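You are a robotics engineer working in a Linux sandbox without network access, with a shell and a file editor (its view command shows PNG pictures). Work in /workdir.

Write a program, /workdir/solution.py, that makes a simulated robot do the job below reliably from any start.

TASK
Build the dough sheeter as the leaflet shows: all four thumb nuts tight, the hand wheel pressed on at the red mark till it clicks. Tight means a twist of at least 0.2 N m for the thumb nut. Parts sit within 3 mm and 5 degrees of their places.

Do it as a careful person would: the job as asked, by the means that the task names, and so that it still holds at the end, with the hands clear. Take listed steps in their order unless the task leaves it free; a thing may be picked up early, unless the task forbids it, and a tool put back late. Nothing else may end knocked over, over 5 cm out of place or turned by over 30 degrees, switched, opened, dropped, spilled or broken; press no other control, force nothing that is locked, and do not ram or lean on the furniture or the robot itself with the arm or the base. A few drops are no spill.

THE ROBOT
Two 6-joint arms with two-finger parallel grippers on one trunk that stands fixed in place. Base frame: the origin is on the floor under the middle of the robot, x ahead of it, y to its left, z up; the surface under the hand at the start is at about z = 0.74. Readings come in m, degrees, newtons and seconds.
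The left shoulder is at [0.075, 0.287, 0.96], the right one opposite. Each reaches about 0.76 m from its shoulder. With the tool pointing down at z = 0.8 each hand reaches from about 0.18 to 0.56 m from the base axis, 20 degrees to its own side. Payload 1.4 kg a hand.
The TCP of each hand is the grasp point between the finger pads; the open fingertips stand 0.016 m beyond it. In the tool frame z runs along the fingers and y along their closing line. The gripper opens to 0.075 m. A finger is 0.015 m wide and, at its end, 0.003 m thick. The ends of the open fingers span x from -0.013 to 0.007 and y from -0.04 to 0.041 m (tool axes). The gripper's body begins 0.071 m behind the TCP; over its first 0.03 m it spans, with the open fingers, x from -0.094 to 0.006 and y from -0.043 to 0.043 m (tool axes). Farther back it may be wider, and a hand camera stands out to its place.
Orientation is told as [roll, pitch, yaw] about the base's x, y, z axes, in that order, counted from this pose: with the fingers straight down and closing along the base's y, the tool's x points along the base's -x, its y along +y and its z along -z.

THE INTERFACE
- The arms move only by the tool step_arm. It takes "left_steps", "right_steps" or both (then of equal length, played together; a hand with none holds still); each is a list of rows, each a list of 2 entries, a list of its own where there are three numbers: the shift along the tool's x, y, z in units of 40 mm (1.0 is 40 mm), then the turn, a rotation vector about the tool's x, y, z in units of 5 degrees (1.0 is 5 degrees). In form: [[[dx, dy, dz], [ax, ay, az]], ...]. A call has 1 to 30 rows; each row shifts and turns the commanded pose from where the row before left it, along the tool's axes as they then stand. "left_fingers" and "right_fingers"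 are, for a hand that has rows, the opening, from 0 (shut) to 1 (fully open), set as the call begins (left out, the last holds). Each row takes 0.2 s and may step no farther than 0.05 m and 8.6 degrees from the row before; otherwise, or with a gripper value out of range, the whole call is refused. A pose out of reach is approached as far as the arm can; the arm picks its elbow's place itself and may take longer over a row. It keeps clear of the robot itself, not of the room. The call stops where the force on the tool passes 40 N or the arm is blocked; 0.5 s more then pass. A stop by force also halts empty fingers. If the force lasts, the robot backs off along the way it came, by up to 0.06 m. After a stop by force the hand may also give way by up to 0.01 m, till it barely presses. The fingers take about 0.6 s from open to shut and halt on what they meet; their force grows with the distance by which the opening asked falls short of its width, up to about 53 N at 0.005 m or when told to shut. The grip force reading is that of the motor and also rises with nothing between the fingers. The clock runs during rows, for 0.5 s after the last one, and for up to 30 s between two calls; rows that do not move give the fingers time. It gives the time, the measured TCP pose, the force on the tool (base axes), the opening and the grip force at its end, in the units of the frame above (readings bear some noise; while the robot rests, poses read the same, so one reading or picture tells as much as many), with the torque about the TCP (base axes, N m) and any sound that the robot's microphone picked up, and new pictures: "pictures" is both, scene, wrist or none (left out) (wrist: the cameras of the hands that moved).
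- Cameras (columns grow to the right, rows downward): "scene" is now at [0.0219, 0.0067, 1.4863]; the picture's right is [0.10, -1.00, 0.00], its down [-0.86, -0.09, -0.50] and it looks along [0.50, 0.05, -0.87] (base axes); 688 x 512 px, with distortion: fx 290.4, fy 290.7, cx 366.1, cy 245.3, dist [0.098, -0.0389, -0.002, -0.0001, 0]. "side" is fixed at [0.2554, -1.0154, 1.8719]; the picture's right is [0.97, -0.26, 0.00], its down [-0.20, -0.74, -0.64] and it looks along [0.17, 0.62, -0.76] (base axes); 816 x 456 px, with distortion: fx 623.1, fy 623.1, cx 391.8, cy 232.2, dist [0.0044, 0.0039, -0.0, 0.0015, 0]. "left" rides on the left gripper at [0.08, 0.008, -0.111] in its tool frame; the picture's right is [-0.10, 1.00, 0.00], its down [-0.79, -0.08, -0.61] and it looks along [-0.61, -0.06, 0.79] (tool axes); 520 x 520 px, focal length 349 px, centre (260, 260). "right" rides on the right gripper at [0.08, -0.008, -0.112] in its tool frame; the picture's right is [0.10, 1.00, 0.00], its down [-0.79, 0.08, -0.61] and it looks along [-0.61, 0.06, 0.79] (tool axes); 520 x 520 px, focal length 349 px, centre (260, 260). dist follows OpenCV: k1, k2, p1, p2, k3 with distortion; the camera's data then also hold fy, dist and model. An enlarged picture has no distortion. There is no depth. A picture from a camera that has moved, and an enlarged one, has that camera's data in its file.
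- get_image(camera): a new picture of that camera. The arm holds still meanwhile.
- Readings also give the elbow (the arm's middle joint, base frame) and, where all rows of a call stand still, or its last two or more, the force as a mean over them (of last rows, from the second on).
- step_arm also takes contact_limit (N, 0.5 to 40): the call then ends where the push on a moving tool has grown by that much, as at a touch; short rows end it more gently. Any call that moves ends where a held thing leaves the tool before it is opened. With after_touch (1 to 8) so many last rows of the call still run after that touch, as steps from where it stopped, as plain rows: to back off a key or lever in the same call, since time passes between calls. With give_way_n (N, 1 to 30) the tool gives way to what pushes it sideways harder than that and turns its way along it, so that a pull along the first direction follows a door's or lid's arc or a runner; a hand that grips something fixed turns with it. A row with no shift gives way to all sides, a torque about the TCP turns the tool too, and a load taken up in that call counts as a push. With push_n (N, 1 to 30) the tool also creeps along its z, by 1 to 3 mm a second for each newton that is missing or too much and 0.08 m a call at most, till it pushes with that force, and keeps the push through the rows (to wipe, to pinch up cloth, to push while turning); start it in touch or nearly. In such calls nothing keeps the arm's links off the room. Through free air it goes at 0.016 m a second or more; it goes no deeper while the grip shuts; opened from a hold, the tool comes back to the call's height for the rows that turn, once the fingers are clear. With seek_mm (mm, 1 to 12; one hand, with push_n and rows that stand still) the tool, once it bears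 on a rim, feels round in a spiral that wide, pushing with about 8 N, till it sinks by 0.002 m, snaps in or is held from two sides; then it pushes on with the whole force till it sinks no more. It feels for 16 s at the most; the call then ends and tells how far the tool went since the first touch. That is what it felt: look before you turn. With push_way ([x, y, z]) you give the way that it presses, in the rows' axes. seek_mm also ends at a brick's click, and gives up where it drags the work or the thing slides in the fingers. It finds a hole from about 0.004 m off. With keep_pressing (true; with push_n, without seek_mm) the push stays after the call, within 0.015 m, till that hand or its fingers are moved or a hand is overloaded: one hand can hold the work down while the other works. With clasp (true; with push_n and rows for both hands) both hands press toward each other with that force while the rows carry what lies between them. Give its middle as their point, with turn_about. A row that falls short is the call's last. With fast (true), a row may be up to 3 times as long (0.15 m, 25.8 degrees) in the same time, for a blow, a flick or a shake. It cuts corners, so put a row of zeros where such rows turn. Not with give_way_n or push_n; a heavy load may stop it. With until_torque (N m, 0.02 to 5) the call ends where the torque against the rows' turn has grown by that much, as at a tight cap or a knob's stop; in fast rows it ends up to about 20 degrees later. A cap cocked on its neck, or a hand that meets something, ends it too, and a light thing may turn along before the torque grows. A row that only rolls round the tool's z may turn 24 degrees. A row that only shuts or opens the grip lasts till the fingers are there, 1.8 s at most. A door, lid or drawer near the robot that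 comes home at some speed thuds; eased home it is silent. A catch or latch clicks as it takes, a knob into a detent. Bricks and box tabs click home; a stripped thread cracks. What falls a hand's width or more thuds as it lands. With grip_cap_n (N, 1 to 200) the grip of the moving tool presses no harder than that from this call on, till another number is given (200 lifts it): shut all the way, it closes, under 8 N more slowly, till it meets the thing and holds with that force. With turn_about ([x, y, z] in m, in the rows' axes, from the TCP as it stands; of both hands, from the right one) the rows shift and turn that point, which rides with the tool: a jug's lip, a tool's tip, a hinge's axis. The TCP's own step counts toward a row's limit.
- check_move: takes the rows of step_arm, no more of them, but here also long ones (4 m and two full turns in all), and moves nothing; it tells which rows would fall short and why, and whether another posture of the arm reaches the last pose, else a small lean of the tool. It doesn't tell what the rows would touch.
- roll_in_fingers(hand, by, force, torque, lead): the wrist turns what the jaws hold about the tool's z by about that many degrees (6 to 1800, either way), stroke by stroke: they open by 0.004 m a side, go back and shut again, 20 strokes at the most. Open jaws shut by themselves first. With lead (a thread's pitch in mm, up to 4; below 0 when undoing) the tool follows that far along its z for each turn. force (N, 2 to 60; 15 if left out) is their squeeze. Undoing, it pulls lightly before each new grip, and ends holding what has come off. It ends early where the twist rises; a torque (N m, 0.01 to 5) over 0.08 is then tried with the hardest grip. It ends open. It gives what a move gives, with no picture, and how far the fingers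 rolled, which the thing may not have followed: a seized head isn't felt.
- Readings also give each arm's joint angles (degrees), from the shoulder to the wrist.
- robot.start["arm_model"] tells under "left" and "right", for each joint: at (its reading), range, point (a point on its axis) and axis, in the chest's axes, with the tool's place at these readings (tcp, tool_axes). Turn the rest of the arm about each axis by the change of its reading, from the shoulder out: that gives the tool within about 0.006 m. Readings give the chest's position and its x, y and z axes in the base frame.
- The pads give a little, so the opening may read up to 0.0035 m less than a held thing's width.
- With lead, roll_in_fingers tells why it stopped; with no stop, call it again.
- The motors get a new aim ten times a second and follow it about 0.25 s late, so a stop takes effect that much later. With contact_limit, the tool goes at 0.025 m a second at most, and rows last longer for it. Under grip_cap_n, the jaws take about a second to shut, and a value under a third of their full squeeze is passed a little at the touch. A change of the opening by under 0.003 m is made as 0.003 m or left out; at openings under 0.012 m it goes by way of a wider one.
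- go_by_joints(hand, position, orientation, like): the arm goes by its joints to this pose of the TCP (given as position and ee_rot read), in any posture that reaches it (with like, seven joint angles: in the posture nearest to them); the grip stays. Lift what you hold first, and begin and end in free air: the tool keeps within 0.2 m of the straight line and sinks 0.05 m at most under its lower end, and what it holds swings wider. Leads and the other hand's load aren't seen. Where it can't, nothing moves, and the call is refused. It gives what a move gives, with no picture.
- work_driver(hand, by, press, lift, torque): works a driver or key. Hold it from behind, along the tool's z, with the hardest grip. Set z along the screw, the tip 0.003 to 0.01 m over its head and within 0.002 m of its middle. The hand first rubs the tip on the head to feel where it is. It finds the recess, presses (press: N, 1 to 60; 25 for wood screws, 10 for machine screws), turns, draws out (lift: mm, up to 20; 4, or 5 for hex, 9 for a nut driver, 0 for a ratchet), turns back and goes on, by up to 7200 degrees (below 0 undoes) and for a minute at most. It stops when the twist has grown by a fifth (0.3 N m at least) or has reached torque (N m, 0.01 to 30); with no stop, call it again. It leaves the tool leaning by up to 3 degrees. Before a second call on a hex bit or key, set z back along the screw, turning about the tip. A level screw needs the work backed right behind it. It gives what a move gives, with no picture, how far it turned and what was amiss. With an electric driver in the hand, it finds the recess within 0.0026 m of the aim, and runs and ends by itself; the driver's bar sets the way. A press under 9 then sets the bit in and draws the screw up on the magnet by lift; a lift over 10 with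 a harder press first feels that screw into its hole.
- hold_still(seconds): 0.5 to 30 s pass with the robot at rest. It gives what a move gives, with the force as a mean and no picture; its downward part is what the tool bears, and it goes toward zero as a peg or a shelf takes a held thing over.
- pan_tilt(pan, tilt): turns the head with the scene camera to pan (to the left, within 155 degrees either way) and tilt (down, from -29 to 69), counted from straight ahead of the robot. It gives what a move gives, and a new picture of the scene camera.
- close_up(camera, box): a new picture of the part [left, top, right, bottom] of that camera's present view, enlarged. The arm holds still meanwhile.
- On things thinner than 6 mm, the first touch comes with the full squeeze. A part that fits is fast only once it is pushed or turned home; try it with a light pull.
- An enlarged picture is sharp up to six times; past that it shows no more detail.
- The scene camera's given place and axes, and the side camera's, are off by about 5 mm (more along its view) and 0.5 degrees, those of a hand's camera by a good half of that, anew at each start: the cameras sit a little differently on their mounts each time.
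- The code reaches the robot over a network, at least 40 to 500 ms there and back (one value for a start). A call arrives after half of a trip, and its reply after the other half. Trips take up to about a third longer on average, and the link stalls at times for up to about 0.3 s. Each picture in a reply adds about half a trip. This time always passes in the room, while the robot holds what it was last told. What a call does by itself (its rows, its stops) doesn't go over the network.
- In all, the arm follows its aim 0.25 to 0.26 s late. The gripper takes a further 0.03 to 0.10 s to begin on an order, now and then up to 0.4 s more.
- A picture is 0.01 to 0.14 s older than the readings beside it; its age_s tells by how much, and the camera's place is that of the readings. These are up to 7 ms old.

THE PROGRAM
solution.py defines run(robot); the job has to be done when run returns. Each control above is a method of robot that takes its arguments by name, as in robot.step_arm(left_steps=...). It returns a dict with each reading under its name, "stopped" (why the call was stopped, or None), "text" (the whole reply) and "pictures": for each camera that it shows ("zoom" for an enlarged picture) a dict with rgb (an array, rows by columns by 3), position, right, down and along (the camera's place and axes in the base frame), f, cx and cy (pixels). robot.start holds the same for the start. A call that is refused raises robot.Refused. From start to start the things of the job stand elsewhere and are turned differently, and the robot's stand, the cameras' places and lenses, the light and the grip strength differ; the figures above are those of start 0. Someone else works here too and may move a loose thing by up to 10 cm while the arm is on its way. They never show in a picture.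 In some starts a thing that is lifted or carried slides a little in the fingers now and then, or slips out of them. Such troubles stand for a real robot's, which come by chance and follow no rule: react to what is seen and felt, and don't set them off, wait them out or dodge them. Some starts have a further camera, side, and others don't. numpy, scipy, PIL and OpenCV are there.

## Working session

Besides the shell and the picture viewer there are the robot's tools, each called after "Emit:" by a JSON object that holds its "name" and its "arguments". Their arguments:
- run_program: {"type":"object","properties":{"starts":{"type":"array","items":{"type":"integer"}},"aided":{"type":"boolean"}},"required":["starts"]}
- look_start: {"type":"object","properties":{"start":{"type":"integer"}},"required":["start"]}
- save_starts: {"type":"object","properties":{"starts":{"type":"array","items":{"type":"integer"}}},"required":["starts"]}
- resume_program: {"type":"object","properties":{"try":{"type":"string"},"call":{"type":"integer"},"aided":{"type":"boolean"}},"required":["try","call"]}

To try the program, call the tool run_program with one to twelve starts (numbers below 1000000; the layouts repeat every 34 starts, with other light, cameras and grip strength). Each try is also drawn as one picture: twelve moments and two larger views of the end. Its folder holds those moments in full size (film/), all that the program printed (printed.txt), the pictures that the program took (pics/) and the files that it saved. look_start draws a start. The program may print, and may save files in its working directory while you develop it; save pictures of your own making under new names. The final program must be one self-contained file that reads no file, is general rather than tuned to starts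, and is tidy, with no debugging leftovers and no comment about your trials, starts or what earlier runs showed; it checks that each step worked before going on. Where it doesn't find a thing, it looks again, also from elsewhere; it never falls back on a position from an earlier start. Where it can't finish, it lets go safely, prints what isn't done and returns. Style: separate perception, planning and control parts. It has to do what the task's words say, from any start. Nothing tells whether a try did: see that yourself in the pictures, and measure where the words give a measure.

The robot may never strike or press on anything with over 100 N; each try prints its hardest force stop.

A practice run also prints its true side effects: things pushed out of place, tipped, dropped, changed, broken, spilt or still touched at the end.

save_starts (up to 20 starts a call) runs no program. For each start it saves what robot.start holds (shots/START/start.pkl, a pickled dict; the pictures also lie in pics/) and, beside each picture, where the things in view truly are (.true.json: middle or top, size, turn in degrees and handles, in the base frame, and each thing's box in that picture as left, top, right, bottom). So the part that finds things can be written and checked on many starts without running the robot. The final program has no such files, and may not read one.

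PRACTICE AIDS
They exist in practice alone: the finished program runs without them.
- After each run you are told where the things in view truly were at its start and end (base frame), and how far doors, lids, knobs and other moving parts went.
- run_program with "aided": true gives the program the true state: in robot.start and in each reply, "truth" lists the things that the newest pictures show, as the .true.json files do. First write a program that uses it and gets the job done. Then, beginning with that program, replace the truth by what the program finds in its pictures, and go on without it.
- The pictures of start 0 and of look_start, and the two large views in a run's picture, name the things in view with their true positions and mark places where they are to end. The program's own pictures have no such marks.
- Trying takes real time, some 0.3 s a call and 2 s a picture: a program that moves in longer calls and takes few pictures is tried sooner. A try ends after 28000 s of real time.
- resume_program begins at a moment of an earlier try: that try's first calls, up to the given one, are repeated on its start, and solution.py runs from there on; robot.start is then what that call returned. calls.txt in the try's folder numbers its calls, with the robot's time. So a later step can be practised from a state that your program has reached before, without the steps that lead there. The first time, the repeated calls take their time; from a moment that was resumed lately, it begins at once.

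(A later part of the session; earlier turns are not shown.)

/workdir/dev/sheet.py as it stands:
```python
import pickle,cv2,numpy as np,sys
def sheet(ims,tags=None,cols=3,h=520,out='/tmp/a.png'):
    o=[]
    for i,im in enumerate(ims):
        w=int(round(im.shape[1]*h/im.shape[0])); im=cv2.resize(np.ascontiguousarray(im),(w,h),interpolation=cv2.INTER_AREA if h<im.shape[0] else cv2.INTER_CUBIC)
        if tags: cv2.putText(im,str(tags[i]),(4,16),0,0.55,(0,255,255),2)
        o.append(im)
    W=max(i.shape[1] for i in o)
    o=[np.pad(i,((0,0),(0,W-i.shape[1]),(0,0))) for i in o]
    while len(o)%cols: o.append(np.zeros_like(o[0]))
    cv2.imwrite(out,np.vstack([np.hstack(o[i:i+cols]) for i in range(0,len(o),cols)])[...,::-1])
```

```bash
cd /workdir; ls; ls runs | tail -5; wc -l src/*.py; cat dev/main_flip.py; cat dev/setup_flip.py; cat dev/build.py; cat dev/build_dev.py
```

```text
dev
pics
runs
shots
solution.py
src
start0
034_start2
034_start5
035_start0
035_start3
035_start7
   281 src/a_geom.py
   139 src/b_parts.py
   138 src/c_robot.py
   225 src/d_vision.py
   193 src/e_survey.py
   157 src/ee_hunt.py
   371 src/f_track.py
   572 src/g_plan.py
   128 src/h_control.py
   292 src/i_job.py
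   318 src/j_steps.py
  2814 total
import sys
sys.path.insert(0,'/workdir/dev')
from harness import *
from setup_flip import upset_leg
def run(robot):
    w=Job(robot); w.prepare(); st=leaflet_steps()[17]; p=w.world.of_kind('wheel')[0]
    # practice set-up: stand the wheel on its rim, past upright, so that it topples on its handle
    leg=upset_leg(w.world,w.models,p); log('SETUP',leg.cost,leg.goal)
    try:
        arm=w.use(leg.hand); assert w.take(arm,p,leg); w.pick_up(arm); w.hover(arm,leg.goal@inverse(arm.grip),(LIFT,.025)); arm.glide(leg.goal@inverse(arm.grip))
        w.let_go(arm,arm.pose@arm.grip,'lost',0.03); w.lift(arm,(0.08,0.05),-arm.pose[:3,2]); w.lift(arm); w.survey()
    except Setback as e: print('setup',e); w.withdraw(); w.survey()
    save(w,'down'); snap(w,'down',p.at); print('after setup',p.state,p.pose[2,:3])
    for k in range(4):
        if p.state=='loose' and not p.askew: break
        try: w.advance(st)
        except Setback as e: print('setback',e); w.withdraw(); w.survey(st)
        print(k,p.state,p.at,p.pose[2,:3])
    w.withdraw(); snap(w,'end',p.at)
from core import *
def upset_leg(w,M,p):
    P=Planner(w,M,p); best=None; spots,way=P.free_spots(); spots=spots[way<0.9]; spots=thinned(spots[(spots[:,1,3]<w.base.at[1])&(spots[:,0,3]>0.33)],400)
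    for h in SIDE:
        c,ly=P.picks(h,p.pose)
        for g in np.argsort(c)[:190]:
            if not np.isfinite(c[g]): continue
            G=P.poses[g]
            for a in (-112,112):
                rot=rot_of(a*DEG*G[:3,1]); pose=shifted(grounded('wheel',rot),0.045*UP)
                if pose[2,0]<-0.3 or (pose@G)[2,2]>0: continue
                tools=spots@pose@G; r=P.reach_costs(h,tools,LIFT*UP); k=np.argsort(r)[:20]; k=k[np.isfinite(r[k])]
                if not len(k): continue
                cc=r[k]+P.crowd_costs(h,tools[k],np.full(len(k),0.041))[0]+c[g]; j=cc.argmin()
                if best is None or cc[j]<best.cost: best=Leg(cc[j],h,P.grasps[g],ly[g],spots[k[j]]@pose,0,False)
    return best
if __name__=='__main__':
    from p1 import world
    for s in (1,2,5,7,14,17):
        w=world(s); M={h:ArmModel(h) for h in SIDE}; p=w.of_kind('wheel')[0]; t0=time.time(); l=upset_leg(w,M,p); print(s,l and l.cost,l and l.goal,time.time()-t0)
import glob
open('/workdir/solution.py','w').write(''.join(open(f).read() for f in sorted(glob.glob('/workdir/src/*.py'))))
# one file: sources + logging harness
import glob,re
src=''.join(open(f).read() for f in sorted(glob.glob('/workdir/src/*.py')))
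core=open('/workdir/dev/core.py').read()
core=core[core.index('np.set_printoptions'):core.index('def truth(s)')]
h=open('/workdir/dev/harness.py').read().replace('from core import *\n','').replace('import core, traceback','import traceback')
main=open('/workdir/dev/main_dev.py').read(); main=main[main.index('def run'):]
open('/workdir/solution.py','w').write("import os\nos.environ['OMP_NUM_THREADS']=os.environ['OPENBLAS_NUM_THREADS']='1'\nimport pickle,time\n"+src+'\n'+core+'\n'+h+'\n'+main)
```

```bash
cd /workdir; cat solution.py | head -50; cat dev/harness.py; cat dev/main_dev.py; cat dev/core.py
```

```text
import sys
sys.path.insert(0,'/workdir/dev')
from harness import *
from setup_flip import upset_leg
def run(robot):
    w=Job(robot); w.prepare(); st=leaflet_steps()[17]; p=w.world.of_kind('wheel')[0]
    # practice set-up: stand the wheel on its rim, past upright, so that it topples on its handle
    leg=upset_leg(w.world,w.models,p); log('SETUP',leg.cost,leg.goal)
    try:
        arm=w.use(leg.hand); assert w.take(arm,p,leg); w.pick_up(arm); w.hover(arm,leg.goal@inverse(arm.grip),(LIFT,.025)); arm.glide(leg.goal@inverse(arm.grip))
        w.let_go(arm,arm.pose@arm.grip,'lost',0.03); w.lift(arm,(0.08,0.05),-arm.pose[:3,2]); w.lift(arm); w.survey()
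    except Setback as e: print('setup',e); w.withdraw(); w.survey()
    save(w,'down'); snap(w,'down',p.at); print('after setup',p.state,p.pose[2,:3])
    for k in range(4):
        if p.state=='loose' and not p.askew: break
        try: w.advance(st)
        except Setback as e: print('setback',e); w.withdraw(); w.survey(st)
        print(k,p.state,p.at,p.pose[2,:3])
    w.withdraw(); snap(w,'end',p.at)
import os
os.environ['OMP_NUM_THREADS']=os.environ['OPENBLAS_NUM_THREADS']='1'
from core import *
import core, traceback
cv2.setNumThreads(1)
LOG=open('log.txt','a',buffering=1); N=dict(calls=0,looks=0)
TRUTH=[]
def log(*a): print(*a,file=LOG)
def f(v,k=1,n=1): return '['+' '.join('%.*f'%(n,x*k) for x in np.ravel(v))+']'
def tw(t): return f(t[:3],1e3)+f(t[3:],1/DEG)
SEEN={}
def watch(T):
    for name in {t['name'] for t in T}:
        new=[t for t in T if t['name']==name]; old=SEEN.setdefault(name,[]); left=list(range(len(old))); rest=[]
        for t in new:
            k=min(left,key=lambda k:np.linalg.norm(np.subtract(old[k]['centre'],t['centre'])),default=None)
            if k is not None and np.linalg.norm(np.subtract(old[k]['centre'],t['centre']))<0.0025: left.remove(k)
            else: rest.append(t)
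        for t in rest:
            k=min(left,key=lambda k:np.linalg.norm(np.subtract(old[k]['centre'],t['centre'])),default=None)
            if k is None or len(old)<KIT.get(KIND.get(name),1): old.append(t); continue
            left.remove(k); w=N.get('job'); held=w and any(a.part and a.part.kind==KIND.get(name) for a in w.arms.values())
            if not held: log('   MOVED',name,f(old[k]['centre'],1e3,0),'->',f(t['centre'],1e3,0),'yaw',old[k]['yaw'],t['yaw'],'tilt',t.get('tilt'))
            old[k]=t
_call=Link.call
def call(self,control,**a):
    t0=time.time()
    try: r=_call(self,control,**a)
    except Setback as e: log('REFUSED',e); raise
    N['calls']+=1
    if r.get('truth') and control=='get_image': TRUTH[:]=r['truth']
    if r.get('truth') and control=='close_up':
        for t in r['truth']: TRUTH[:]=[u for u in TRUTH if u['name']!=t['name'] or np.linalg.norm(np.subtract(u['centre'],t['centre']))>0.004]+[t]
    if r.get('truth'): watch(r['truth'])
    if control not in('get_image','close_up','pan_tilt'):
        h=a.get('hand') or ('right' if 'right_steps' in a else 'left'); o=' '.join('%s=%s'%('f' if 'fingers' in k else k,round(v*75,1) if 'fingers' in k else v) for k,v in a.items() if 'steps' not in k and v is not None and k!='push_way')
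        log('  #%d %.0fs(%.0f) %s n%d'%(N['calls'],r['time_s'],time.time()-t0,h[0],len(a.get(h+'_steps',()))),f(r[h+'_position'],1e3),f(r[h+'_ee_rot']),'F',f(r[h+'_wrist_force'],1,0),'T',f(r[h+'_torque'],1,2),'w%.1f g%.0f'%(r[h+'_gripper_width']*1e3,r[h+'_grasp_force']),o or '',r['stopped'] or '',
            {k:v for k,v in r.items() if not k.startswith(('left_','right_','chest','head','stopped','left joints','right joints')) and k not in('stopped','text','time_s','pictures','truth')} or '')
        open('texts.txt','a').write('#%d %s\n'%(N['calls'],r['text']))
    return r
Link.call=call
_glide=Arm.glide
def glide(self,pose,*a,**k):
    t0=twist_between(self.pose,pose); r=_glide(self,pose,*a,**k); log('     glide',tw(t0),'left',tw(twist_between(self.pose,pose))); return r
Arm.glide=glide
_look=Workshop.look
def look(self,arm,focus=None,*a,**k):
    N['job']=self; p0=arm.pose; g0=arm.grip; f0=focus.pose if focus else None
    v=_look(self,arm,focus,*a,**k); N['looks']+=1
    s='  look%d %s ok%d tool%s'%(N['looks'],arm.hand[0],N.pop('learnt',0),tw(twist_between(p0,arm.pose)))
    if arm.part: s+=' grip%.2f%s'%(v.shares[arm.part],tw(twist_between(g0,arm.grip)))
    if focus: s+=' focus%.2f%s'%(v.shares.get(focus,-1),tw(twist_between(f0,focus.pose)))
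    P=arm.part or focus or N.get('last')
    if P is not None and TRUTH and not isinstance(P,dict):
        c=carry(arm.pose@arm.grip if arm.part else P.pose,(P.shape.low+P.shape.high)/2)
        T=[t for t in TRUTH if KIND.get(t['name'])==P.kind]
        if T: t=min(T,key=lambda t:np.linalg.norm(t['centre']-c)); s+=' EST-TRUE%s ray%s'%(f(c-t['centre'],1e3),f(unit(c-v.pose[:3,3]),1,2))+(' tilt%s'%t['tilt'] if t.get('tilt') else '')
    N['last']=P
    if P is not None and not arm.part and not focus: s+=' last%.2f'%v.shares.get(P,-1)
    s+=' B%.2f'%v.base_share
    log(s,'low:',' '.join('%s%.2f'%(p.kind[:3],x) for p,x in v.shares.items() if x<0.5))
    B=[p.body for p in self.world.standing()]; H=[(arm.part.shape,v.pose@inverse(arm.eye.mount)@arm.grip)] if arm.part else []
    im=draw(v,B,H); im=draw(v,H,(),im=im,col=(255,0,255)) if H else im
    os.makedirs('ov',exist_ok=True); cv2.imwrite('ov/%03d.jpg'%N['looks'],im[...,::-1])
    if N.get('second'):
        u=N.pop('second'); im=draw(u,B,H); im=draw(u,H,B,im=im,col=(255,0,255)); im[cv2.resize(u.blind.astype(np.uint8),None,fx=2,fy=2)>0]//=2; cv2.imwrite('ov/h%03d.jpg'%N['looks'],im[...,::-1])
    return v
Workshop.look=look
_hv=Workshop.head_view
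def hv(self,p,half):
    v=_hv(self,p,half)
    if half<0.25: N['second']=v
    return v
Workshop.head_view=hv
_lt=Hunt.look_through
def lt(self,survey):
    t0=time.time(); N['hunts']=N.get('hunts',0)+1
    if len(self.surveys)==0: self.tag=N['hunts']; self.hints=[g.pose for g in self.guesses]
    _lt(self,survey)
    T=[t for t in TRUTH if KIND.get(t['name'])==self.kind]
    def near(g):
        if not T: return ''
        c=self.middle(g.pose); t=min(T,key=lambda t:np.linalg.norm(t['centre']-c)); return ' EST-TRUE%s tilt%s'%(f(c-t['centre'],1e3),t.get('tilt'))
    log('  HUNT%d %s views%d %.0fs found%d'%(self.tag,self.kind,len(self.surveys),time.time()-t0,self.found()))
    for g in self.guesses[:3]: log('     %s%.0f'%('*' if g is self.lead() else ' ',g.score),f(g.shares,1,2),f(self.middle(g.pose),1e3,0),'up',f(g.pose[2,:3],1,2),near(g))
    pickle.dump(dict(kind=self.kind,last=self.last,known=[([k for k in SHAPES if SHAPES[k] is s][0],p) for s,p in self.known],hints=self.hints,outline=survey.outline,truth=T,
        surveys=[[dict(jpg=cv2.imencode('.png',v.rgb)[1],f=v.f,centre=v.centre,pose=v.pose,blind=np.packbits(v.blind)) for v in s.views] for s in self.surveys]),open('hunt%02d.pkl'%self.tag,'wb'))
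Hunt.look_through=lt
_learn=ArmModel.learn
def learn(self,q,expected,seen,cov):
    w=N['job']; a=w.arms[self.hand]
    if not N.get('byhead'):
      with open('looks.pkl','ab') as fh: pickle.dump((self.hand,q,expected,seen,cov,a.part.kind if a.part else None,a.eye.mount,self.chain(q).tool,N['looks']+1),fh)
    _learn(self,q,expected,seen,cov); N['learnt']=N.get('learnt',0)+1
ArmModel.learn=learn
_lb=HandEye.locate_by
def lb(self,view,second,body,others):
    p0=view.pose; N['byhead']=1; pivot=frame(body[1][:3,3]); ray=unit((pivot-second.pose)[:3,3])
    free=fit_edges([second],[body],others,pivot,[.003]*3+[.015]*3,spreads=(8,4,2,1.3)); d=(free.motion@pivot-pivot)[:3,3]
    _lb(self,view,second,body,others); N['byhead']=0; m=view.pose@inverse(p0)
    log('     head',tw(twist_between(pivot,m@pivot)),'free',f(d,1e3),'along %.1f'%(d@ray*1e3),'share %.2f'%second.share([(body[0],free.motion@body[1])],others),'hand B%.2f'%view.base_share,'c%.1f'%(self.model.errors[23]*1e3))
HandEye.locate_by=lb
def traced(name):
    C=Workshop if hasattr(Workshop,name) else Job; fn=getattr(C,name)
    def g(self,*a,**k):
        log(name.upper(),*[x.hand if isinstance(x,Arm) else x.kind+f(x.at,1e3,0) if isinstance(x,Part) else x.name if isinstance(x,Seat) else 'cost%.1f drop%.0f final%d grasp%s'%(x.cost,x.drop*1e3,x.final,f(x.grasp.pose[:3,3],1e3,0)+f(x.grasp.pose[:3,2],1,2)) if isinstance(x,Leg) else 'pull %s cost%.1f %dN way%s z%s'%(x.hand,x.cost,x.press,f(x.way,1e3,0),f(x.start[:3,2],1,2)) if isinstance(x,Pull) else '' for x in a])
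        try: return fn(self,*a,**k)
        except Setback as e: log('SETBACK in',name,e); raise
        except Exception as e: log('SETBACK EXC',traceback.format_exc()); raise
    setattr(C,name,g)
for n in ('take','put_down','lower_onto','complete','calibrate','drag','screw_down','press_on','withdraw','survey','hunt','check_seated','free','peck_around','ease','lay_aside'):
    if hasattr(Job,n): traced(n)
def save(w,tag):
    st=dict(outline=w.world.outline,parts=[(p.kind,p.pose,p.state) for p in w.world.parts],N={k:v for k,v in N.items() if k not in('last','job','second')},head=w.head,
        arms={h:(a.model.errors,a.model.covariance,a.eye.told,a.eye.mount,a.calibrated,w.world.parts.index(a.part) if a.part else None,a.grip) for h,a in w.arms.items()},legs={h:a.leg and (tuple(a.leg._replace(grasp=tuple(a.leg.grasp)))) for h,a in w.arms.items()})
    st['head']=(w.head.whole.__dict__,w.head.error); pickle.dump(st,open('ck_%s.pkl'%tag,'wb')); log('CHECKPOINT',tag,'call',N['calls'])
def load(robot,path):
    st=pickle.load(open(path,'rb')); N.update(st['N'])
    s0=pickle.load(open('/workdir/shots/0/start.pkl','rb'))
    class R0: start=s0
    w=Job(R0); w.link.robot=robot
    w.link.reading=robot.start if 'left_position' in robot.start else None
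    if w.link.reading is None: w.link.call('hold_still',seconds=0.5)
    w.world.outline=st['outline']; w.head.whole=View.__new__(View); w.head.whole.__dict__,w.head.error=st['head']
    for k,p,s in st['parts']: w.world.add(k,p).state=s
    for h,a in w.arms.items():
        a.model.errors,a.model.covariance,a.eye.told,a.eye.mount,a.calibrated,i,a.grip=st['arms'][h]; a.part=None if i is None else w.world.parts[i]
        if len(a.model.errors)==23: a.model.errors=np.r_[a.model.errors,0]; a.model.covariance=block_diag(a.model.covariance,0.003**2)
        l=st.get('legs',{}).get(h)
        if l: a.leg=Leg(*l); a.leg=a.leg._replace(grasp=Grasp(*a.leg.grasp))
    return w
def snap(w,name,at=None,half=0.16):
    whole=View(w.link.call('get_image',camera='scene')['pictures']['scene']); at=w.world.base.at+[0,0,.05] if at is None else at
    hf=half*whole.f/0.8*whole.size/whole.size[0]*1.3; m=whole.project(at)
    z=w.link.call('close_up',camera='scene',box=[int(v) for v in np.r_[m-hf,m+hf]])['pictures']['zoom']; cv2.imwrite(name+'.jpg',z['rgb'][...,::-1])

_survey=Workshop.survey
def survey(self,*a):
    _survey(self,*a); log('WORLD missing',self.world.unseen(),[(p.kind[:3],p.state[0],f(p.at,1e3,0)) for p in self.world.parts if p.state!='mounted'])
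Workshop.survey=survey
def play(w,first=0,last=18):
    t0=time.time()
    for i,st in list(enumerate(leaflet_steps()))[first:last]:
        save(w,i)
        if not w.complete(st): print('FAILED',i,st.name); break
    else: save(w,i+1); print('ALL DONE')
    try: w.withdraw()
    except Setback as e: print('withdraw',e)
    snap(w,'end'); print('calls',N['calls'],'real %.0f s'%(time.time()-t0))
import sys
sys.path.insert(0,'/workdir/dev')
from harness import *
def run(robot):
    w=Job(robot); w.prepare()
    pickle.dump((w.world.outline,[(p.kind,p.pose) for p in w.world.parts]),open('world.pkl','wb'))
    play(w)
import sys,os,pickle,time
sys.path[:0]=['/workdir/src','/workdir/dev']
import glob
exec(compile(''.join(open(f).read() for f in sorted(glob.glob('/workdir/src/*.py'))),'/workdir/dev/_all.py','exec'))
open('/workdir/dev/_all.py','w').write(''.join(open(f).read() for f in sorted(glob.glob('/workdir/src/*.py'))))
from sheet import sheet
np.set_printoptions(precision=4,suppress=True,linewidth=170)
def draw(view,bodies,others=(),k=2,im=None,col=(0,255,0)):
    if im is None: im=cv2.resize(view.rgb,None,fx=k,fy=k,interpolation=cv2.INTER_CUBIC)
    p,t,_=view.visible_edges(bodies,others,most=5000)
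    for u in view.project(p): cv2.circle(im,tuple(np.rint(((u+0.5)*k-0.5)*16).astype(int).tolist()),12,col,-1,cv2.LINE_AA,4)
    return im
import json
KIND={'sheeter base':'base','bearing block':'block','gap spacer':'spacer','clamp bar':'clamp','dough board':'board','plain roller':'plain','drive roller':'drive','roller guard':'guard','thumb nut':'nut','hand wheel':'wheel'}
def truth(s):
    th={}
    for f in glob.glob(f'/workdir/shots/{s}/pics/*.true.json'):
        for t in json.load(open(f))['things']: th[(t['name'],tuple(t['centre']))]=t
    out=[]
    for (n,c),t in sorted(th.items()):
        k=KIND[n]; a=(t['yaw']+(0 if k in('board','guard') else 90))*DEG
        p=flat(c[0],c[1],a,0.766 if k in('plain','drive') else 0.74)
        if k=='drive': p=p@frame((-0.0145,0,0))
        out.append((k,p))
    return out
```

Emit:
{"name": "run_program", "arguments": {"starts": [7,17,2], "aided": true}}

```text
start 7: the program ran to its end; ended at 396 s after 158 calls; force stops 0; side effects: sh wheel on the floor; picture: runs/036_start7/film.png
truly, at the start (base frame, m): sheeter base middle [0.407, 0.132, 0.804], turned -88.0 degrees; bearing block middle [0.3, -0.051, 0.758], turned 122.0 degrees; bearing block middle [0.415, -0.079, 0.758], turned 48.0 degrees; bearing block middle [0.523, -0.144, 0.758], turned 93.0 degrees; bearing block middle [0.28, -0.31, 0.758], turned 55.0 degrees; gap spacer middle [0.381, -0.327, 0.744], turned 97.0 degrees; clamp bar middle [0.277, -0.178, 0.748], turned -112.0 degrees; dough board middle [0.579, 0.178, 0.749], turned -73.0 degrees; gap spacer middle [0.636, -0.045, 0.744], turned 173.0 degrees; clamp bar middle [0.419, -0.221, 0.748], turned -109.0 degrees; dough board middle [0.566, -0.018, 0.749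], turned -96.0 degrees; plain roller middle [0.456, 0.412, 0.766], turned -100.0 degrees; drive roller middle [0.457, 0.333, 0.766], turned -100.0 degrees; roller guard middle [0.435, 0.59, 0.754], turned -11.0 degrees; thumb nut middle [0.238, 0.26, 0.747], turned -161.0 degrees; thumb nut middle [0.261, 0.177, 0.747], turned -123.0 degrees
truly, at the end (base frame, m): sheeter base middle [0.407, 0.132, 0.804], turned -88.0 degrees; bearing block middle [0.3, -0.051, 0.758], turned 122.0 degrees; bearing block middle [0.415, -0.079, 0.758], turned 48.0 degrees; bearing block middle [0.523, -0.144, 0.758], turned 93.0 degrees; bearing block middle [0.28, -0.31, 0.758], turned 55.0 degrees; gap spacer middle [0.381, -0.327, 0.744], turned 97.0 degrees; clamp bar middle [0.277, -0.178, 0.748], turned -112.0 degrees; dough board middle [0.579, 0.178, 0.749], turned -73.0 degrees; gap spacer middle [0.636, -0.045, 0.744], turned 173.0 degrees; clamp bar middle [0.419, -0.221, 0.748], turned -109.0 degrees; dough board middle [0.566, -0.018, 0.749], turned -96.0 degrees; plain roller middle [0.456, 0.412, 0.766], turned -100.0 degrees; drive roller middle [0.457, 0.333, 0.766], turned -100.0 degrees; roller guard middle [0.435, 0.59, 0.754], turned -11.0 degrees; thumb nut middle [0.238, 0.26, 0.747], turned -161.0 degrees; thumb nut middle [0.261, 0.177, 0.747], turned -123.0 degrees
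after setup lost [-0.2394 -0.8949 -0.3766]
setback the part is not to be seen
0 lost [ 0.4224 -0.4105  0.8367] [-0.2394 -0.8949 -0.3766]
setback the part is not to be seen
1 lost [ 0.4224 -0.4105  0.8367] [-0.2394 -0.8949 -0.3766]
setback the part is not to be seen
2 lost [ 0.4224 -0.4105  0.8367] [-0.2394 -0.8949 -0.3766]
setback the part is not to be seen
3 lost [ 0.4224 -0.4105  0.8367] [-0.2394 -0.8949 -0.3766]

start 17: the program ran to its end; ended at 504 s after 189 calls; force stops 0; side effects: sh wheel on the floor; picture: runs/036_start17/film.png
truly, at the start (base frame, m): sheeter base middle [0.507, 0.118, 0.804], turned -88.0 degrees; bearing block middle [0.756, -0.194, 0.758], turned 168.0 degrees; bearing block middle [0.425, -0.206, 0.758], turned -22.0 degrees; bearing block middle [0.362, -0.31, 0.758], turned 134.0 degrees; bearing block middle [0.515, -0.427, 0.758], turned 118.0 degrees; gap spacer middle [0.493, -0.168, 0.744], turned -163.0 degrees; clamp bar middle [0.325, -0.021, 0.748], turned 175.0 degrees; dough board middle [0.666, 0.189, 0.749], turned -95.0 degrees; gap spacer middle [0.392, -0.091, 0.744], turned 31.0 degrees; clamp bar middle [0.598, -0.29, 0.748], turned -108.0 degrees; dough board middle [0.658, -0.02, 0.749], turned -91.0 degrees; plain roller middle [0.482, 0.394, 0.766], turned -91.0 degrees; drive roller middle [0.495, 0.316, 0.766], turned -91.0 degrees; roller guard middle [0.489, 0.562, 0.754], turned -21.0 degrees; thumb nut middle [0.352, 0.25, 0.747], turned 125.0 degrees; thumb nut middle [0.375, 0.153, 0.747], turned 9.0 degrees
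truly, at the end (base frame, m): sheeter base middle [0.507, 0.118, 0.804], turned -88.0 degrees; bearing block middle [0.756, -0.194, 0.758], turned 168.0 degrees; bearing block middle [0.425, -0.206, 0.758], turned -22.0 degrees; bearing block middle [0.362, -0.31, 0.758], turned 134.0 degrees; bearing block middle [0.515, -0.427, 0.758], turned 118.0 degrees; gap spacer middle [0.493, -0.168, 0.744], turned -163.0 degrees; clamp bar middle [0.325, -0.021, 0.748], turned 175.0 degrees; dough board middle [0.666, 0.189, 0.749], turned -95.0 degrees; gap spacer middle [0.392, -0.091, 0.744], turned 31.0 degrees; clamp bar middle [0.598, -0.29, 0.748], turned -108.0 degrees; dough board middle [0.658, -0.02, 0.749], turned -91.0 degrees; plain roller middle [0.482, 0.394, 0.766], turned -91.0 degrees; drive roller middle [0.495, 0.316, 0.766], turned -91.0 degrees; roller guard middle [0.489, 0.562, 0.754], turned -21.0 degrees; thumb nut middle [0.352, 0.25, 0.747], turned 125.0 degrees; thumb nut middle [0.375, 0.153, 0.747], turned 9.0 degrees
after setup lost [-0.0008 -0.9262 -0.3771]
setback the part is not to be seen
0 lost [ 0.41   -0.4259  0.8361] [-0.0008 -0.9262 -0.3771]
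setback the part is not to be seen
1 lost [ 0.41   -0.4259  0.8361] [-0.0008 -0.9262 -0.3771]
setback the part is not to be seen
2 lost [ 0.41   -0.4259  0.8361] [-0.0008 -0.9262 -0.3771]
setback the part is not to be seen
3 lost [ 0.41   -0.4259  0.8361] [-0.0008 -0.9262 -0.3771]

start 2: the program crashed; ended at 58 s after 19 calls; force stops 0; side effects: none; picture: runs/036_start2/film.png
truly, at the start (base frame, m): sheeter base middle [0.45, 0.22, 0.804], turned -90.0 degrees; bearing block middle [0.51, -0.25, 0.758], turned -121.0 degrees; bearing block middle [0.312, 0.003, 0.758], turned 152.0 degrees; bearing block middle [0.428, -0.325, 0.758], turned -170.0 degrees; bearing block middle [0.3, -0.097, 0.758], turned -28.0 degrees; gap spacer middle [0.731, -0.036, 0.744], turned -169.0 degrees; clamp bar middle [0.411, 0.05, 0.748], turned -97.0 degrees; dough board middle [0.61, 0.23, 0.749], turned 82.0 degrees; gap spacer middle [0.433, -0.052, 0.744], turned -30.0 degrees; clamp bar middle [0.387, -0.161, 0.748], turned -2.0 degrees; dough board middle [0.57, 0.02, 0.749], turned -173.0 degrees; plain roller middle [0.452, 0.493, 0.766], turned -88.0 degrees; drive roller middle [0.47, 0.415, 0.766], turned -88.0 degrees; roller guard middle [0.506, 0.622, 0.754], turned -178.0 degrees; thumb nut middle [0.308, 0.354, 0.747], turned 72.0 degrees; thumb nut middle [0.292, 0.278, 0.747], turned -129.0 degrees
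truly, at the end (base frame, m): sheeter base middle [0.45, 0.22, 0.804], turned -90.0 degrees; bearing block middle [0.51, -0.25, 0.758], turned -121.0 degrees; bearing block middle [0.312, 0.003, 0.758], turned 152.0 degrees; bearing block middle [0.428, -0.325, 0.758], turned -170.0 degrees; bearing block middle [0.3, -0.097, 0.758], turned -28.0 degrees; gap spacer middle [0.731, -0.036, 0.744], turned -169.0 degrees; clamp bar middle [0.411, 0.05, 0.748], turned -97.0 degrees; dough board middle [0.61, 0.23, 0.749], turned 82.0 degrees; gap spacer middle [0.433, -0.052, 0.744], turned -30.0 degrees; clamp bar middle [0.387, -0.161, 0.748], turned -2.0 degrees; dough board middle [0.57, 0.02, 0.749], turned -173.0 degrees; plain roller middle [0.452, 0.493, 0.766], turned -88.0 degrees; drive roller middle [0.47, 0.415, 0.766], turned -88.0 degrees; roller guard middle [0.506, 0.622, 0.754], turned -178.0 degrees; thumb nut middle [0.308, 0.354, 0.747], turned 72.0 degrees; thumb nut middle [0.292, 0.278, 0.747], turned -129.0 degrees
Traceback (most recent call last):
  File "solution.py", line 10, in run
    arm=w.use(leg.hand); assert w.take(arm,p,leg); w.pick_up(arm); w.hover(arm,leg.goal@inverse(arm.grip),(LIFT,.025)); arm.glide(leg.goal@inverse(arm.grip))
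                                ~~~~~~^^^^^^^^^^^
AssertionError
```

```bash
cd /workdir; cat src/i_job.py
```

```text
# ======================================================================================
# Control: the moves that all steps have in common
# ======================================================================================

HEAD_PAN, HEAD_TILT = 8, 56
GRIP_SHARE, BASE_SHARE = 0.4, 0.33
LONG_PARTS = ROLLERS + ('board', 'guard')
HIDING_PLACES = [(0.14, 0, 0), (0, 0.14, 0), (0, -0.16, 0), (-0.14, 0, 0)]
SURVEY_SPOTS = list(itertools.product((0.35, 0.62), (0.58, 0.28, -0.04, -0.36)))


def parking_joints(hand):
    return np.array([87 * SIDE[hand], -7, 106, 80, 0, 0]) * DEG


class Workshop:
    """The arms and what is known of the table, with the moves that all steps have in common."""

    def __init__(self, robot):
        self.link = Link(robot)
        self.arms = {hand: Arm(self.link, hand) for hand in SIDE}
        self.models = {hand: arm.model for hand, arm in self.arms.items()}
        self.head, self.world, self.busy = HeadEye(), World(None), None

    def planner(self, part):
        return Planner(self.world, self.models, part)

    def travel(self, arm, joints, opening=None):
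        load = carry(arm.grip, arm.part.shape.sparse_skin) if arm.part else None
        terrain = Terrain(self.world.standing())
        sunk = terrain.hand_lifts(arm.model, arm.joints[None], arm.opening, load)[0, 2]
        if sunk > 0:
            self.lift(arm, sunk + np.array([15, 8, 2]) * MM)
        *low, start = low_way(arm.model, terrain, arm.joints, joints, arm.opening, load) if arm.part else [arm.joints]
        route = plan_route(arm.model, terrain, start, joints, max(arm.opening, opening or 0), load)
        if route is None:
            raise Setback('there is no clear way for the arm')
        stopped = arm.swing(low + route, 0.6 if arm.part else 0.9, opening=opening)
        if stopped:
            raise Setback(stopped)

    def is_parked(self, arm):
        return np.abs(arm.joints - parking_joints(arm.hand)).max() < 10 * DEG

    def park(self, arm):
        if not self.is_parked(arm):
            self.travel(arm, parking_joints(arm.hand))

    def clear_view(self):
        """Takes the arms from where they start to the sides, high over a table that has not been seen yet."""
        for arm in self.arms.values():
            raised = np.minimum(arm.joints + np.array([0, -12, 0, 12, 0, 0]) * DEG, JOINT_HIGH - 3 * DEG)
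            arm.swing([arm.joints, raised, parking_joints(arm.hand)])

    def head_view(self, point, half):
        picture = self.link.call('close_up', camera='scene', box=self.head.box(point, half))['pictures']['zoom']
        return self.head.view(picture, [(hand, arm.model.chain(arm.joints), arm.opening) for hand, arm in self.arms.items()])

    def survey(self, seat=None):
        """Looks over the whole table with the head and brings the world up to date; seat is the one that is being filled."""
        for arm in self.arms.values():
            self.park(arm)
        if self.head.whole is None:
            self.head.whole = View(self.link.call('pan_tilt', pan=HEAD_PAN, tilt=HEAD_TILT)['pictures']['scene'])
        survey = Survey([self.head_view((x, y, TABLE_Z), 0.3) for x, y in SURVEY_SPOTS], self.world.outline)
        first = not self.world.of_kind('base')
        motion = take_stock(self.world, survey, HeadEye.FIRST_DOUBT if first else HeadEye.DOUBT)
        if first:
            self.head.correct(motion)
        for view in survey.views:
            view.pose = inverse(motion) @ view.pose
        for part in sorted(self.world.lost(), key=lambda part: not (seat and part.kind == seat.kind)):
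            self.hunt(part, survey, seat if seat and part.kind == seat.kind else None)

    def glance(self, point, height, eyes):
        """A survey of the surroundings of a point through a hand's camera, or None where no hand gets there."""
        glance = plan_glance(self.world, self.arms, point, height, eyes)
        if glance is None:
            return None
        arm = self.use(glance.hand)
        self.travel(arm, glance.joints, FULL_OPENING)
        return Survey([self.look(arm)], self.world.outline)

    def hunt(self, part, survey, seat):
        """Looks for a lost part in the head's survey and from other places, till two of them agree on how it lies."""
        base, last = self.world.base, carry(part.pose, part.shape.middle)
        hints = [part.pose]
        if seat:
            hints += [shifted(base.pose @ seat.poses[0], share * base.pose[:3, :3] @ seat.entry) for share in np.linspace(0, 1, 12)]
        hunt = Hunt(part.kind, last, [other.body for other in self.world.standing()], hints)
        hunt.look_through(survey)
        spots = [last] * 2 + list(carry(base.pose, HIDING_PLACES))
        height = max(base.at[2] + 0.11, last[2] - 0.01) + 0.06 * (part.kind in LONG_PARTS)
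        for spot in spots:
            for point in ([hunt.middle(hunt.lead().pose)] if hunt.lead() else []) + [np.r_[spot[:2], TABLE_Z + 0.02]]:
                seen = self.glance(point, max(height, point[2] + 0.07), [other.eye for other in hunt.surveys])
                if seen:
                    hunt.look_through(seen)
                    break
            if hunt.found():
                break
        if hunt.lead():
            part.come_to_rest(hunt.lead().pose)
        if seat and seated_pose(base, seat, part) is not None:
            part.pose, part.state = seated_pose(base, seat, part), 'mounted'

    def picture(self, arm):
        reply = self.link.call('get_image', camera=arm.hand)
        return dict(self.link.reading, pictures=reply['pictures'])

    def look(self, arm, focus=None, reading=None, slip=SMALL_SLIP, touching=False):
        """Takes a picture with a hand's camera, and of a long part over the base with the head's too, and learns from it.

        A held part that is touching the assembly is only sought near its last place in the fingers.
        The view that it gives tells how well each part, and the assembly as a whole, was borne out.
        """
        view = arm.eye.view(reading or self.picture(arm))
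        arm.eye.hide_hand(view)
        standing, assembly = self.world.standing(), [part.body for part in self.world.assembly()]

        def held():
            return [(arm.part.shape, view.pose @ inverse(arm.eye.mount) @ arm.grip)] if arm.part else []

        def weigh(views):
            view.shares[arm.part], grip = arm.eye.weigh_grip(views, arm.part, arm.grip, assembly, slip, not touching)
            if view.shares[arm.part] > GRIP_SHARE:
                arm.grip = grip

        if arm.part:
            weigh([view])
        arm.eye.locate(view, standing, held(), focus)
        view.base_share = view.share(assembly, held(), 2.5)
        if focus and focus.state == 'loose' and view.shares.get(focus, 0) < 0.7:
            look_around(view, focus, [part.body for part in self.world.standing(but=focus) if part.kind != 'cradle'])
        if arm.part and arm.part.kind in LONG_PARTS and np.linalg.norm((held()[0][1] - self.world.base.pose)[:2, 3]) < 0.08:
            second = self.head_view(held()[0][1][:3, 3], 0.21)
            if place_camera(second, standing, held(), HeadEye.DOUBT):
                arm.eye.locate_by(view, second, held()[0], assembly)
                weigh([view, second])
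                view.base_share = max(view.base_share, second.share(assembly, held(), 2.5))
        return view

    def calibrate(self, arm):
        """Looks at the table from several postures, to learn the errors of the arm and of its camera's mount."""
        side, readings = SIDE[arm.hand], []
        for x, y, z, yaw, tilt in ((0.40, 0.30, 0.96, -10, 8), (0.44, 0.16, 0.96, -70, 15), (0.46, 0.36, 0.94, 55, 20)):
            pose = frame((x, side * y + 0.08 * (side < 0), z), tool_turned(side * yaw * DEG, tilt * DEG))
            self.travel(arm, arm.model.joints_for(pose)[0], FULL_OPENING)
            readings.append(self.picture(arm))
        arm.eye.calibrate(readings)
        for reading in readings:
            arm.model.travel(np.ones(6))
            self.look(arm, reading=reading)
        arm.calibrated = True

    def use(self, hand):
        """The arm of that side, ready for work, with the other one out of its way."""
        for other in self.arms.values():
            if other.hand != hand:
                self.park(other)
        if not self.arms[hand].calibrated:
            self.calibrate(self.arms[hand])
        self.busy = hand
        return self.arms[hand]

    def hover(self, arm, pose, heights, opening=None):
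        """Brings the tool over a pose, at the first of the heights that the arm reaches with some room."""
        q, room = arm.model.joints_for(np.array([shifted(pose, height * UP) for height in heights]))
        self.travel(arm, q[np.argmax(np.minimum(room, 0.3))], opening)

    def lift(self, arm, heights=(0.05, 0.035, 0.025, 0.015), way=UP):
        """Raises the tool by the first of the heights that the arm reaches; at full stretch it also draws it in."""
        inward = unit((arm_root(arm.hand) - arm.pose[:3, 3]) * (1, 1, 0))
        poses = np.array([shifted(arm.pose, height * way + pull * inward) for pull in (0, 4 * MM, 10 * MM, 25 * MM) for height in heights])
        target = poses[np.argmax(np.minimum(arm.model.joints_for(poses)[1], 0.05))]
        for _ in range(4):
            stopped = arm.glide(target)
            if stopped:
                raise Setback(stopped)
            if arm.pose[2, 3] > target[2, 3] - 8 * MM:
                return

    def come_upon(self, arm, part, place, opening):
        """Brings the tool down to a place in the part's frame, by sight; gives False where the part is not as planned."""
        planned = part.pose
        way = way_out(planned @ place) if opening else UP
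        self.hover(arm, shifted(planned @ place, 0.025 * way), (0.045, 0.025, 0.01), opening)
        for height in (0.025, 0.012, 0) if way[2] < 0.99 else (0.016, 0):
            if self.look(arm, part).shares.get(part, 0) < FOUND_SHARE:
                part.state = 'lost'
                raise Setback('the part is not where it was')
            shift, turn = gap_between(planned, part.pose)
            if shift > 6 * MM or turn > 6 * DEG:
                return False
            arm.glide(shifted(part.pose @ place, height * way), 0.3 if height else 0.2)
        arm.settle(part.pose @ place, 0.7 * MM, 2)
        return True

    def take(self, arm, part, leg):
        """Grips the part as planned; gives False where it has to be planned anew."""
        grasp = inverse(part.pose) @ leg.lying @ leg.grasp.pose
        if not self.come_upon(arm, part, grasp, min(leg.grasp.width + FINGER_GAP, FULL_OPENING)):
            return False
        if gap_between(arm.pose, part.pose @ grasp)[0] > 4 * MM:
            raise Setback('the hand does not get to the part')
        arm.set_opening(0)
        if not -4.5 * MM < arm.opening - leg.grasp.width < 2 * MM:
            raise Setback('the grip closed on something else')
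        lying = part.pose @ grasp @ inverse(leg.grasp.pose)
        arm.part, arm.leg, arm.grip, part.state = part, leg._replace(lying=lying), inverse(arm.pose) @ lying, 'held'
        arm.grip[1, 3] = inverse(leg.grasp.pose)[1, 3]
        return True

    def pick_up(self, arm):
        self.lift(arm)
        arm.model.loosen(1.5)
        if self.look(arm, slip=FRESH_SLIP).shares[arm.part] < GRIP_SHARE:
            raise Setback('the part does not sit right in the hand')

    def let_go(self, arm, pose, state, gap=RELEASE_GAP):
        part, arm.part = arm.part, None
        part.pose, part.state = pose, state
        arm.set_opening(arm.opening + gap + 1.5 * MM)
        arm.model.loosen(1.5)

    def align(self, arm, pose, within=0.6 * MM, tries=4):
        """Brings the held part to a pose, by sight."""
        for k in range(tries):
            view = self.look(arm, slip=FRESH_SLIP if k == 0 else SMALL_SLIP)
            if view.base_share < BASE_SHARE:
                arm.model.loosen(5)
                view = self.look(arm, slip=FRESH_SLIP)
            if view.base_share < BASE_SHARE:
                raise Setback('the base is not where it was')
            if view.shares[arm.part] < GRIP_SHARE:
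                raise Setback('the part does not sit right in the hand')
            shift, turn = gap_between(arm.pose @ arm.grip, pose)
            if shift < 1.3 * within and turn < within / 0.06:
                return
            arm.settle(pose @ inverse(arm.grip), within)

    def put_down(self, arm, spot):
        self.hover(arm, spot @ inverse(arm.grip), (LIFT, 0.025))
        self.look(arm, slip=FRESH_SLIP)
        arm.glide(shifted(spot, 6 * MM * UP) @ inverse(arm.grip), contact_limit=20)
        self.look(arm)
        arm.glide(spot @ inverse(arm.grip), 0.1, contact_limit=15)
        part, pose = arm.part, arm.pose @ arm.grip
        on_table = carry(spot, part.shape.skin)[:, 2].min() < TABLE_Z + 1.5 * MM
        rest = nearest_rest(part.kind, pose)[2] if on_table else nudged(spot, twist_between(spot, pose) * (1, 1, 0, 0, 0, 1))
        topples = gap_between(pose, rest)[1] > 30 * DEG
        self.let_go(arm, rest, 'lost' if topples else 'loose', FINGER_GAP)
        if topples:
            self.lift(arm, (0.085, 0.07, 0.05, 0.03), -unit(arm.pose[:3, 2] * (1, 1, 0.5)))
        self.lift(arm)
        if topples:
            self.survey()

    def lay_aside(self, arm):
        """Lays the held part back where it lay, else on a free spot, else on whatever is under the hand."""
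        part = arm.part
        free = Planner(self.world, self.models, part, grasps=[arm.leg.grasp]).resting_place(arm.hand)
        for spot in [arm.leg.lying] * (not part.askew) + [free] * (free is not None):
            try:
                self.lift(arm)
                return self.put_down(arm, spot)
            except Setback:
                if arm.part is None:
                    raise
        height = carry(arm.pose @ arm.grip, part.shape.sparse_skin)[:, 2].min() - TABLE_Z
        try:
            arm.glide(shifted(arm.pose, -height * UP), 0.15, contact_limit=10)
        finally:
            if arm.part:
                self.let_go(arm, arm.pose @ arm.grip, 'lost', FINGER_GAP)
        self.lift(arm)

    def drag(self, part, pull):
        """Draws a part over the table with the shut fingers."""
        arm, planned = self.use(pull.hand), part.pose
        if not self.come_upon(arm, part, inverse(part.pose) @ shifted(pull.start, 2 * MM * UP), 0):
            return
        steps = [1.3 * MM] * 12 + [4 * MM] * int(round(np.linalg.norm(pull.way) / (4 * MM)) - 3)
        stopped = arm.nudge(np.zeros((8, 3)), pull.press) or arm.nudge(np.outer(steps, unit(pull.way)), pull.press)
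        part.pose = part.pose @ inverse(planned) @ pull.goal
        self.lift(arm)
        arm.model.loosen(3)
        if stopped or part.askew or self.look(arm, part).shares.get(part, 0) < FOUND_SHARE:
            part.state = 'lost'
            self.survey()
```

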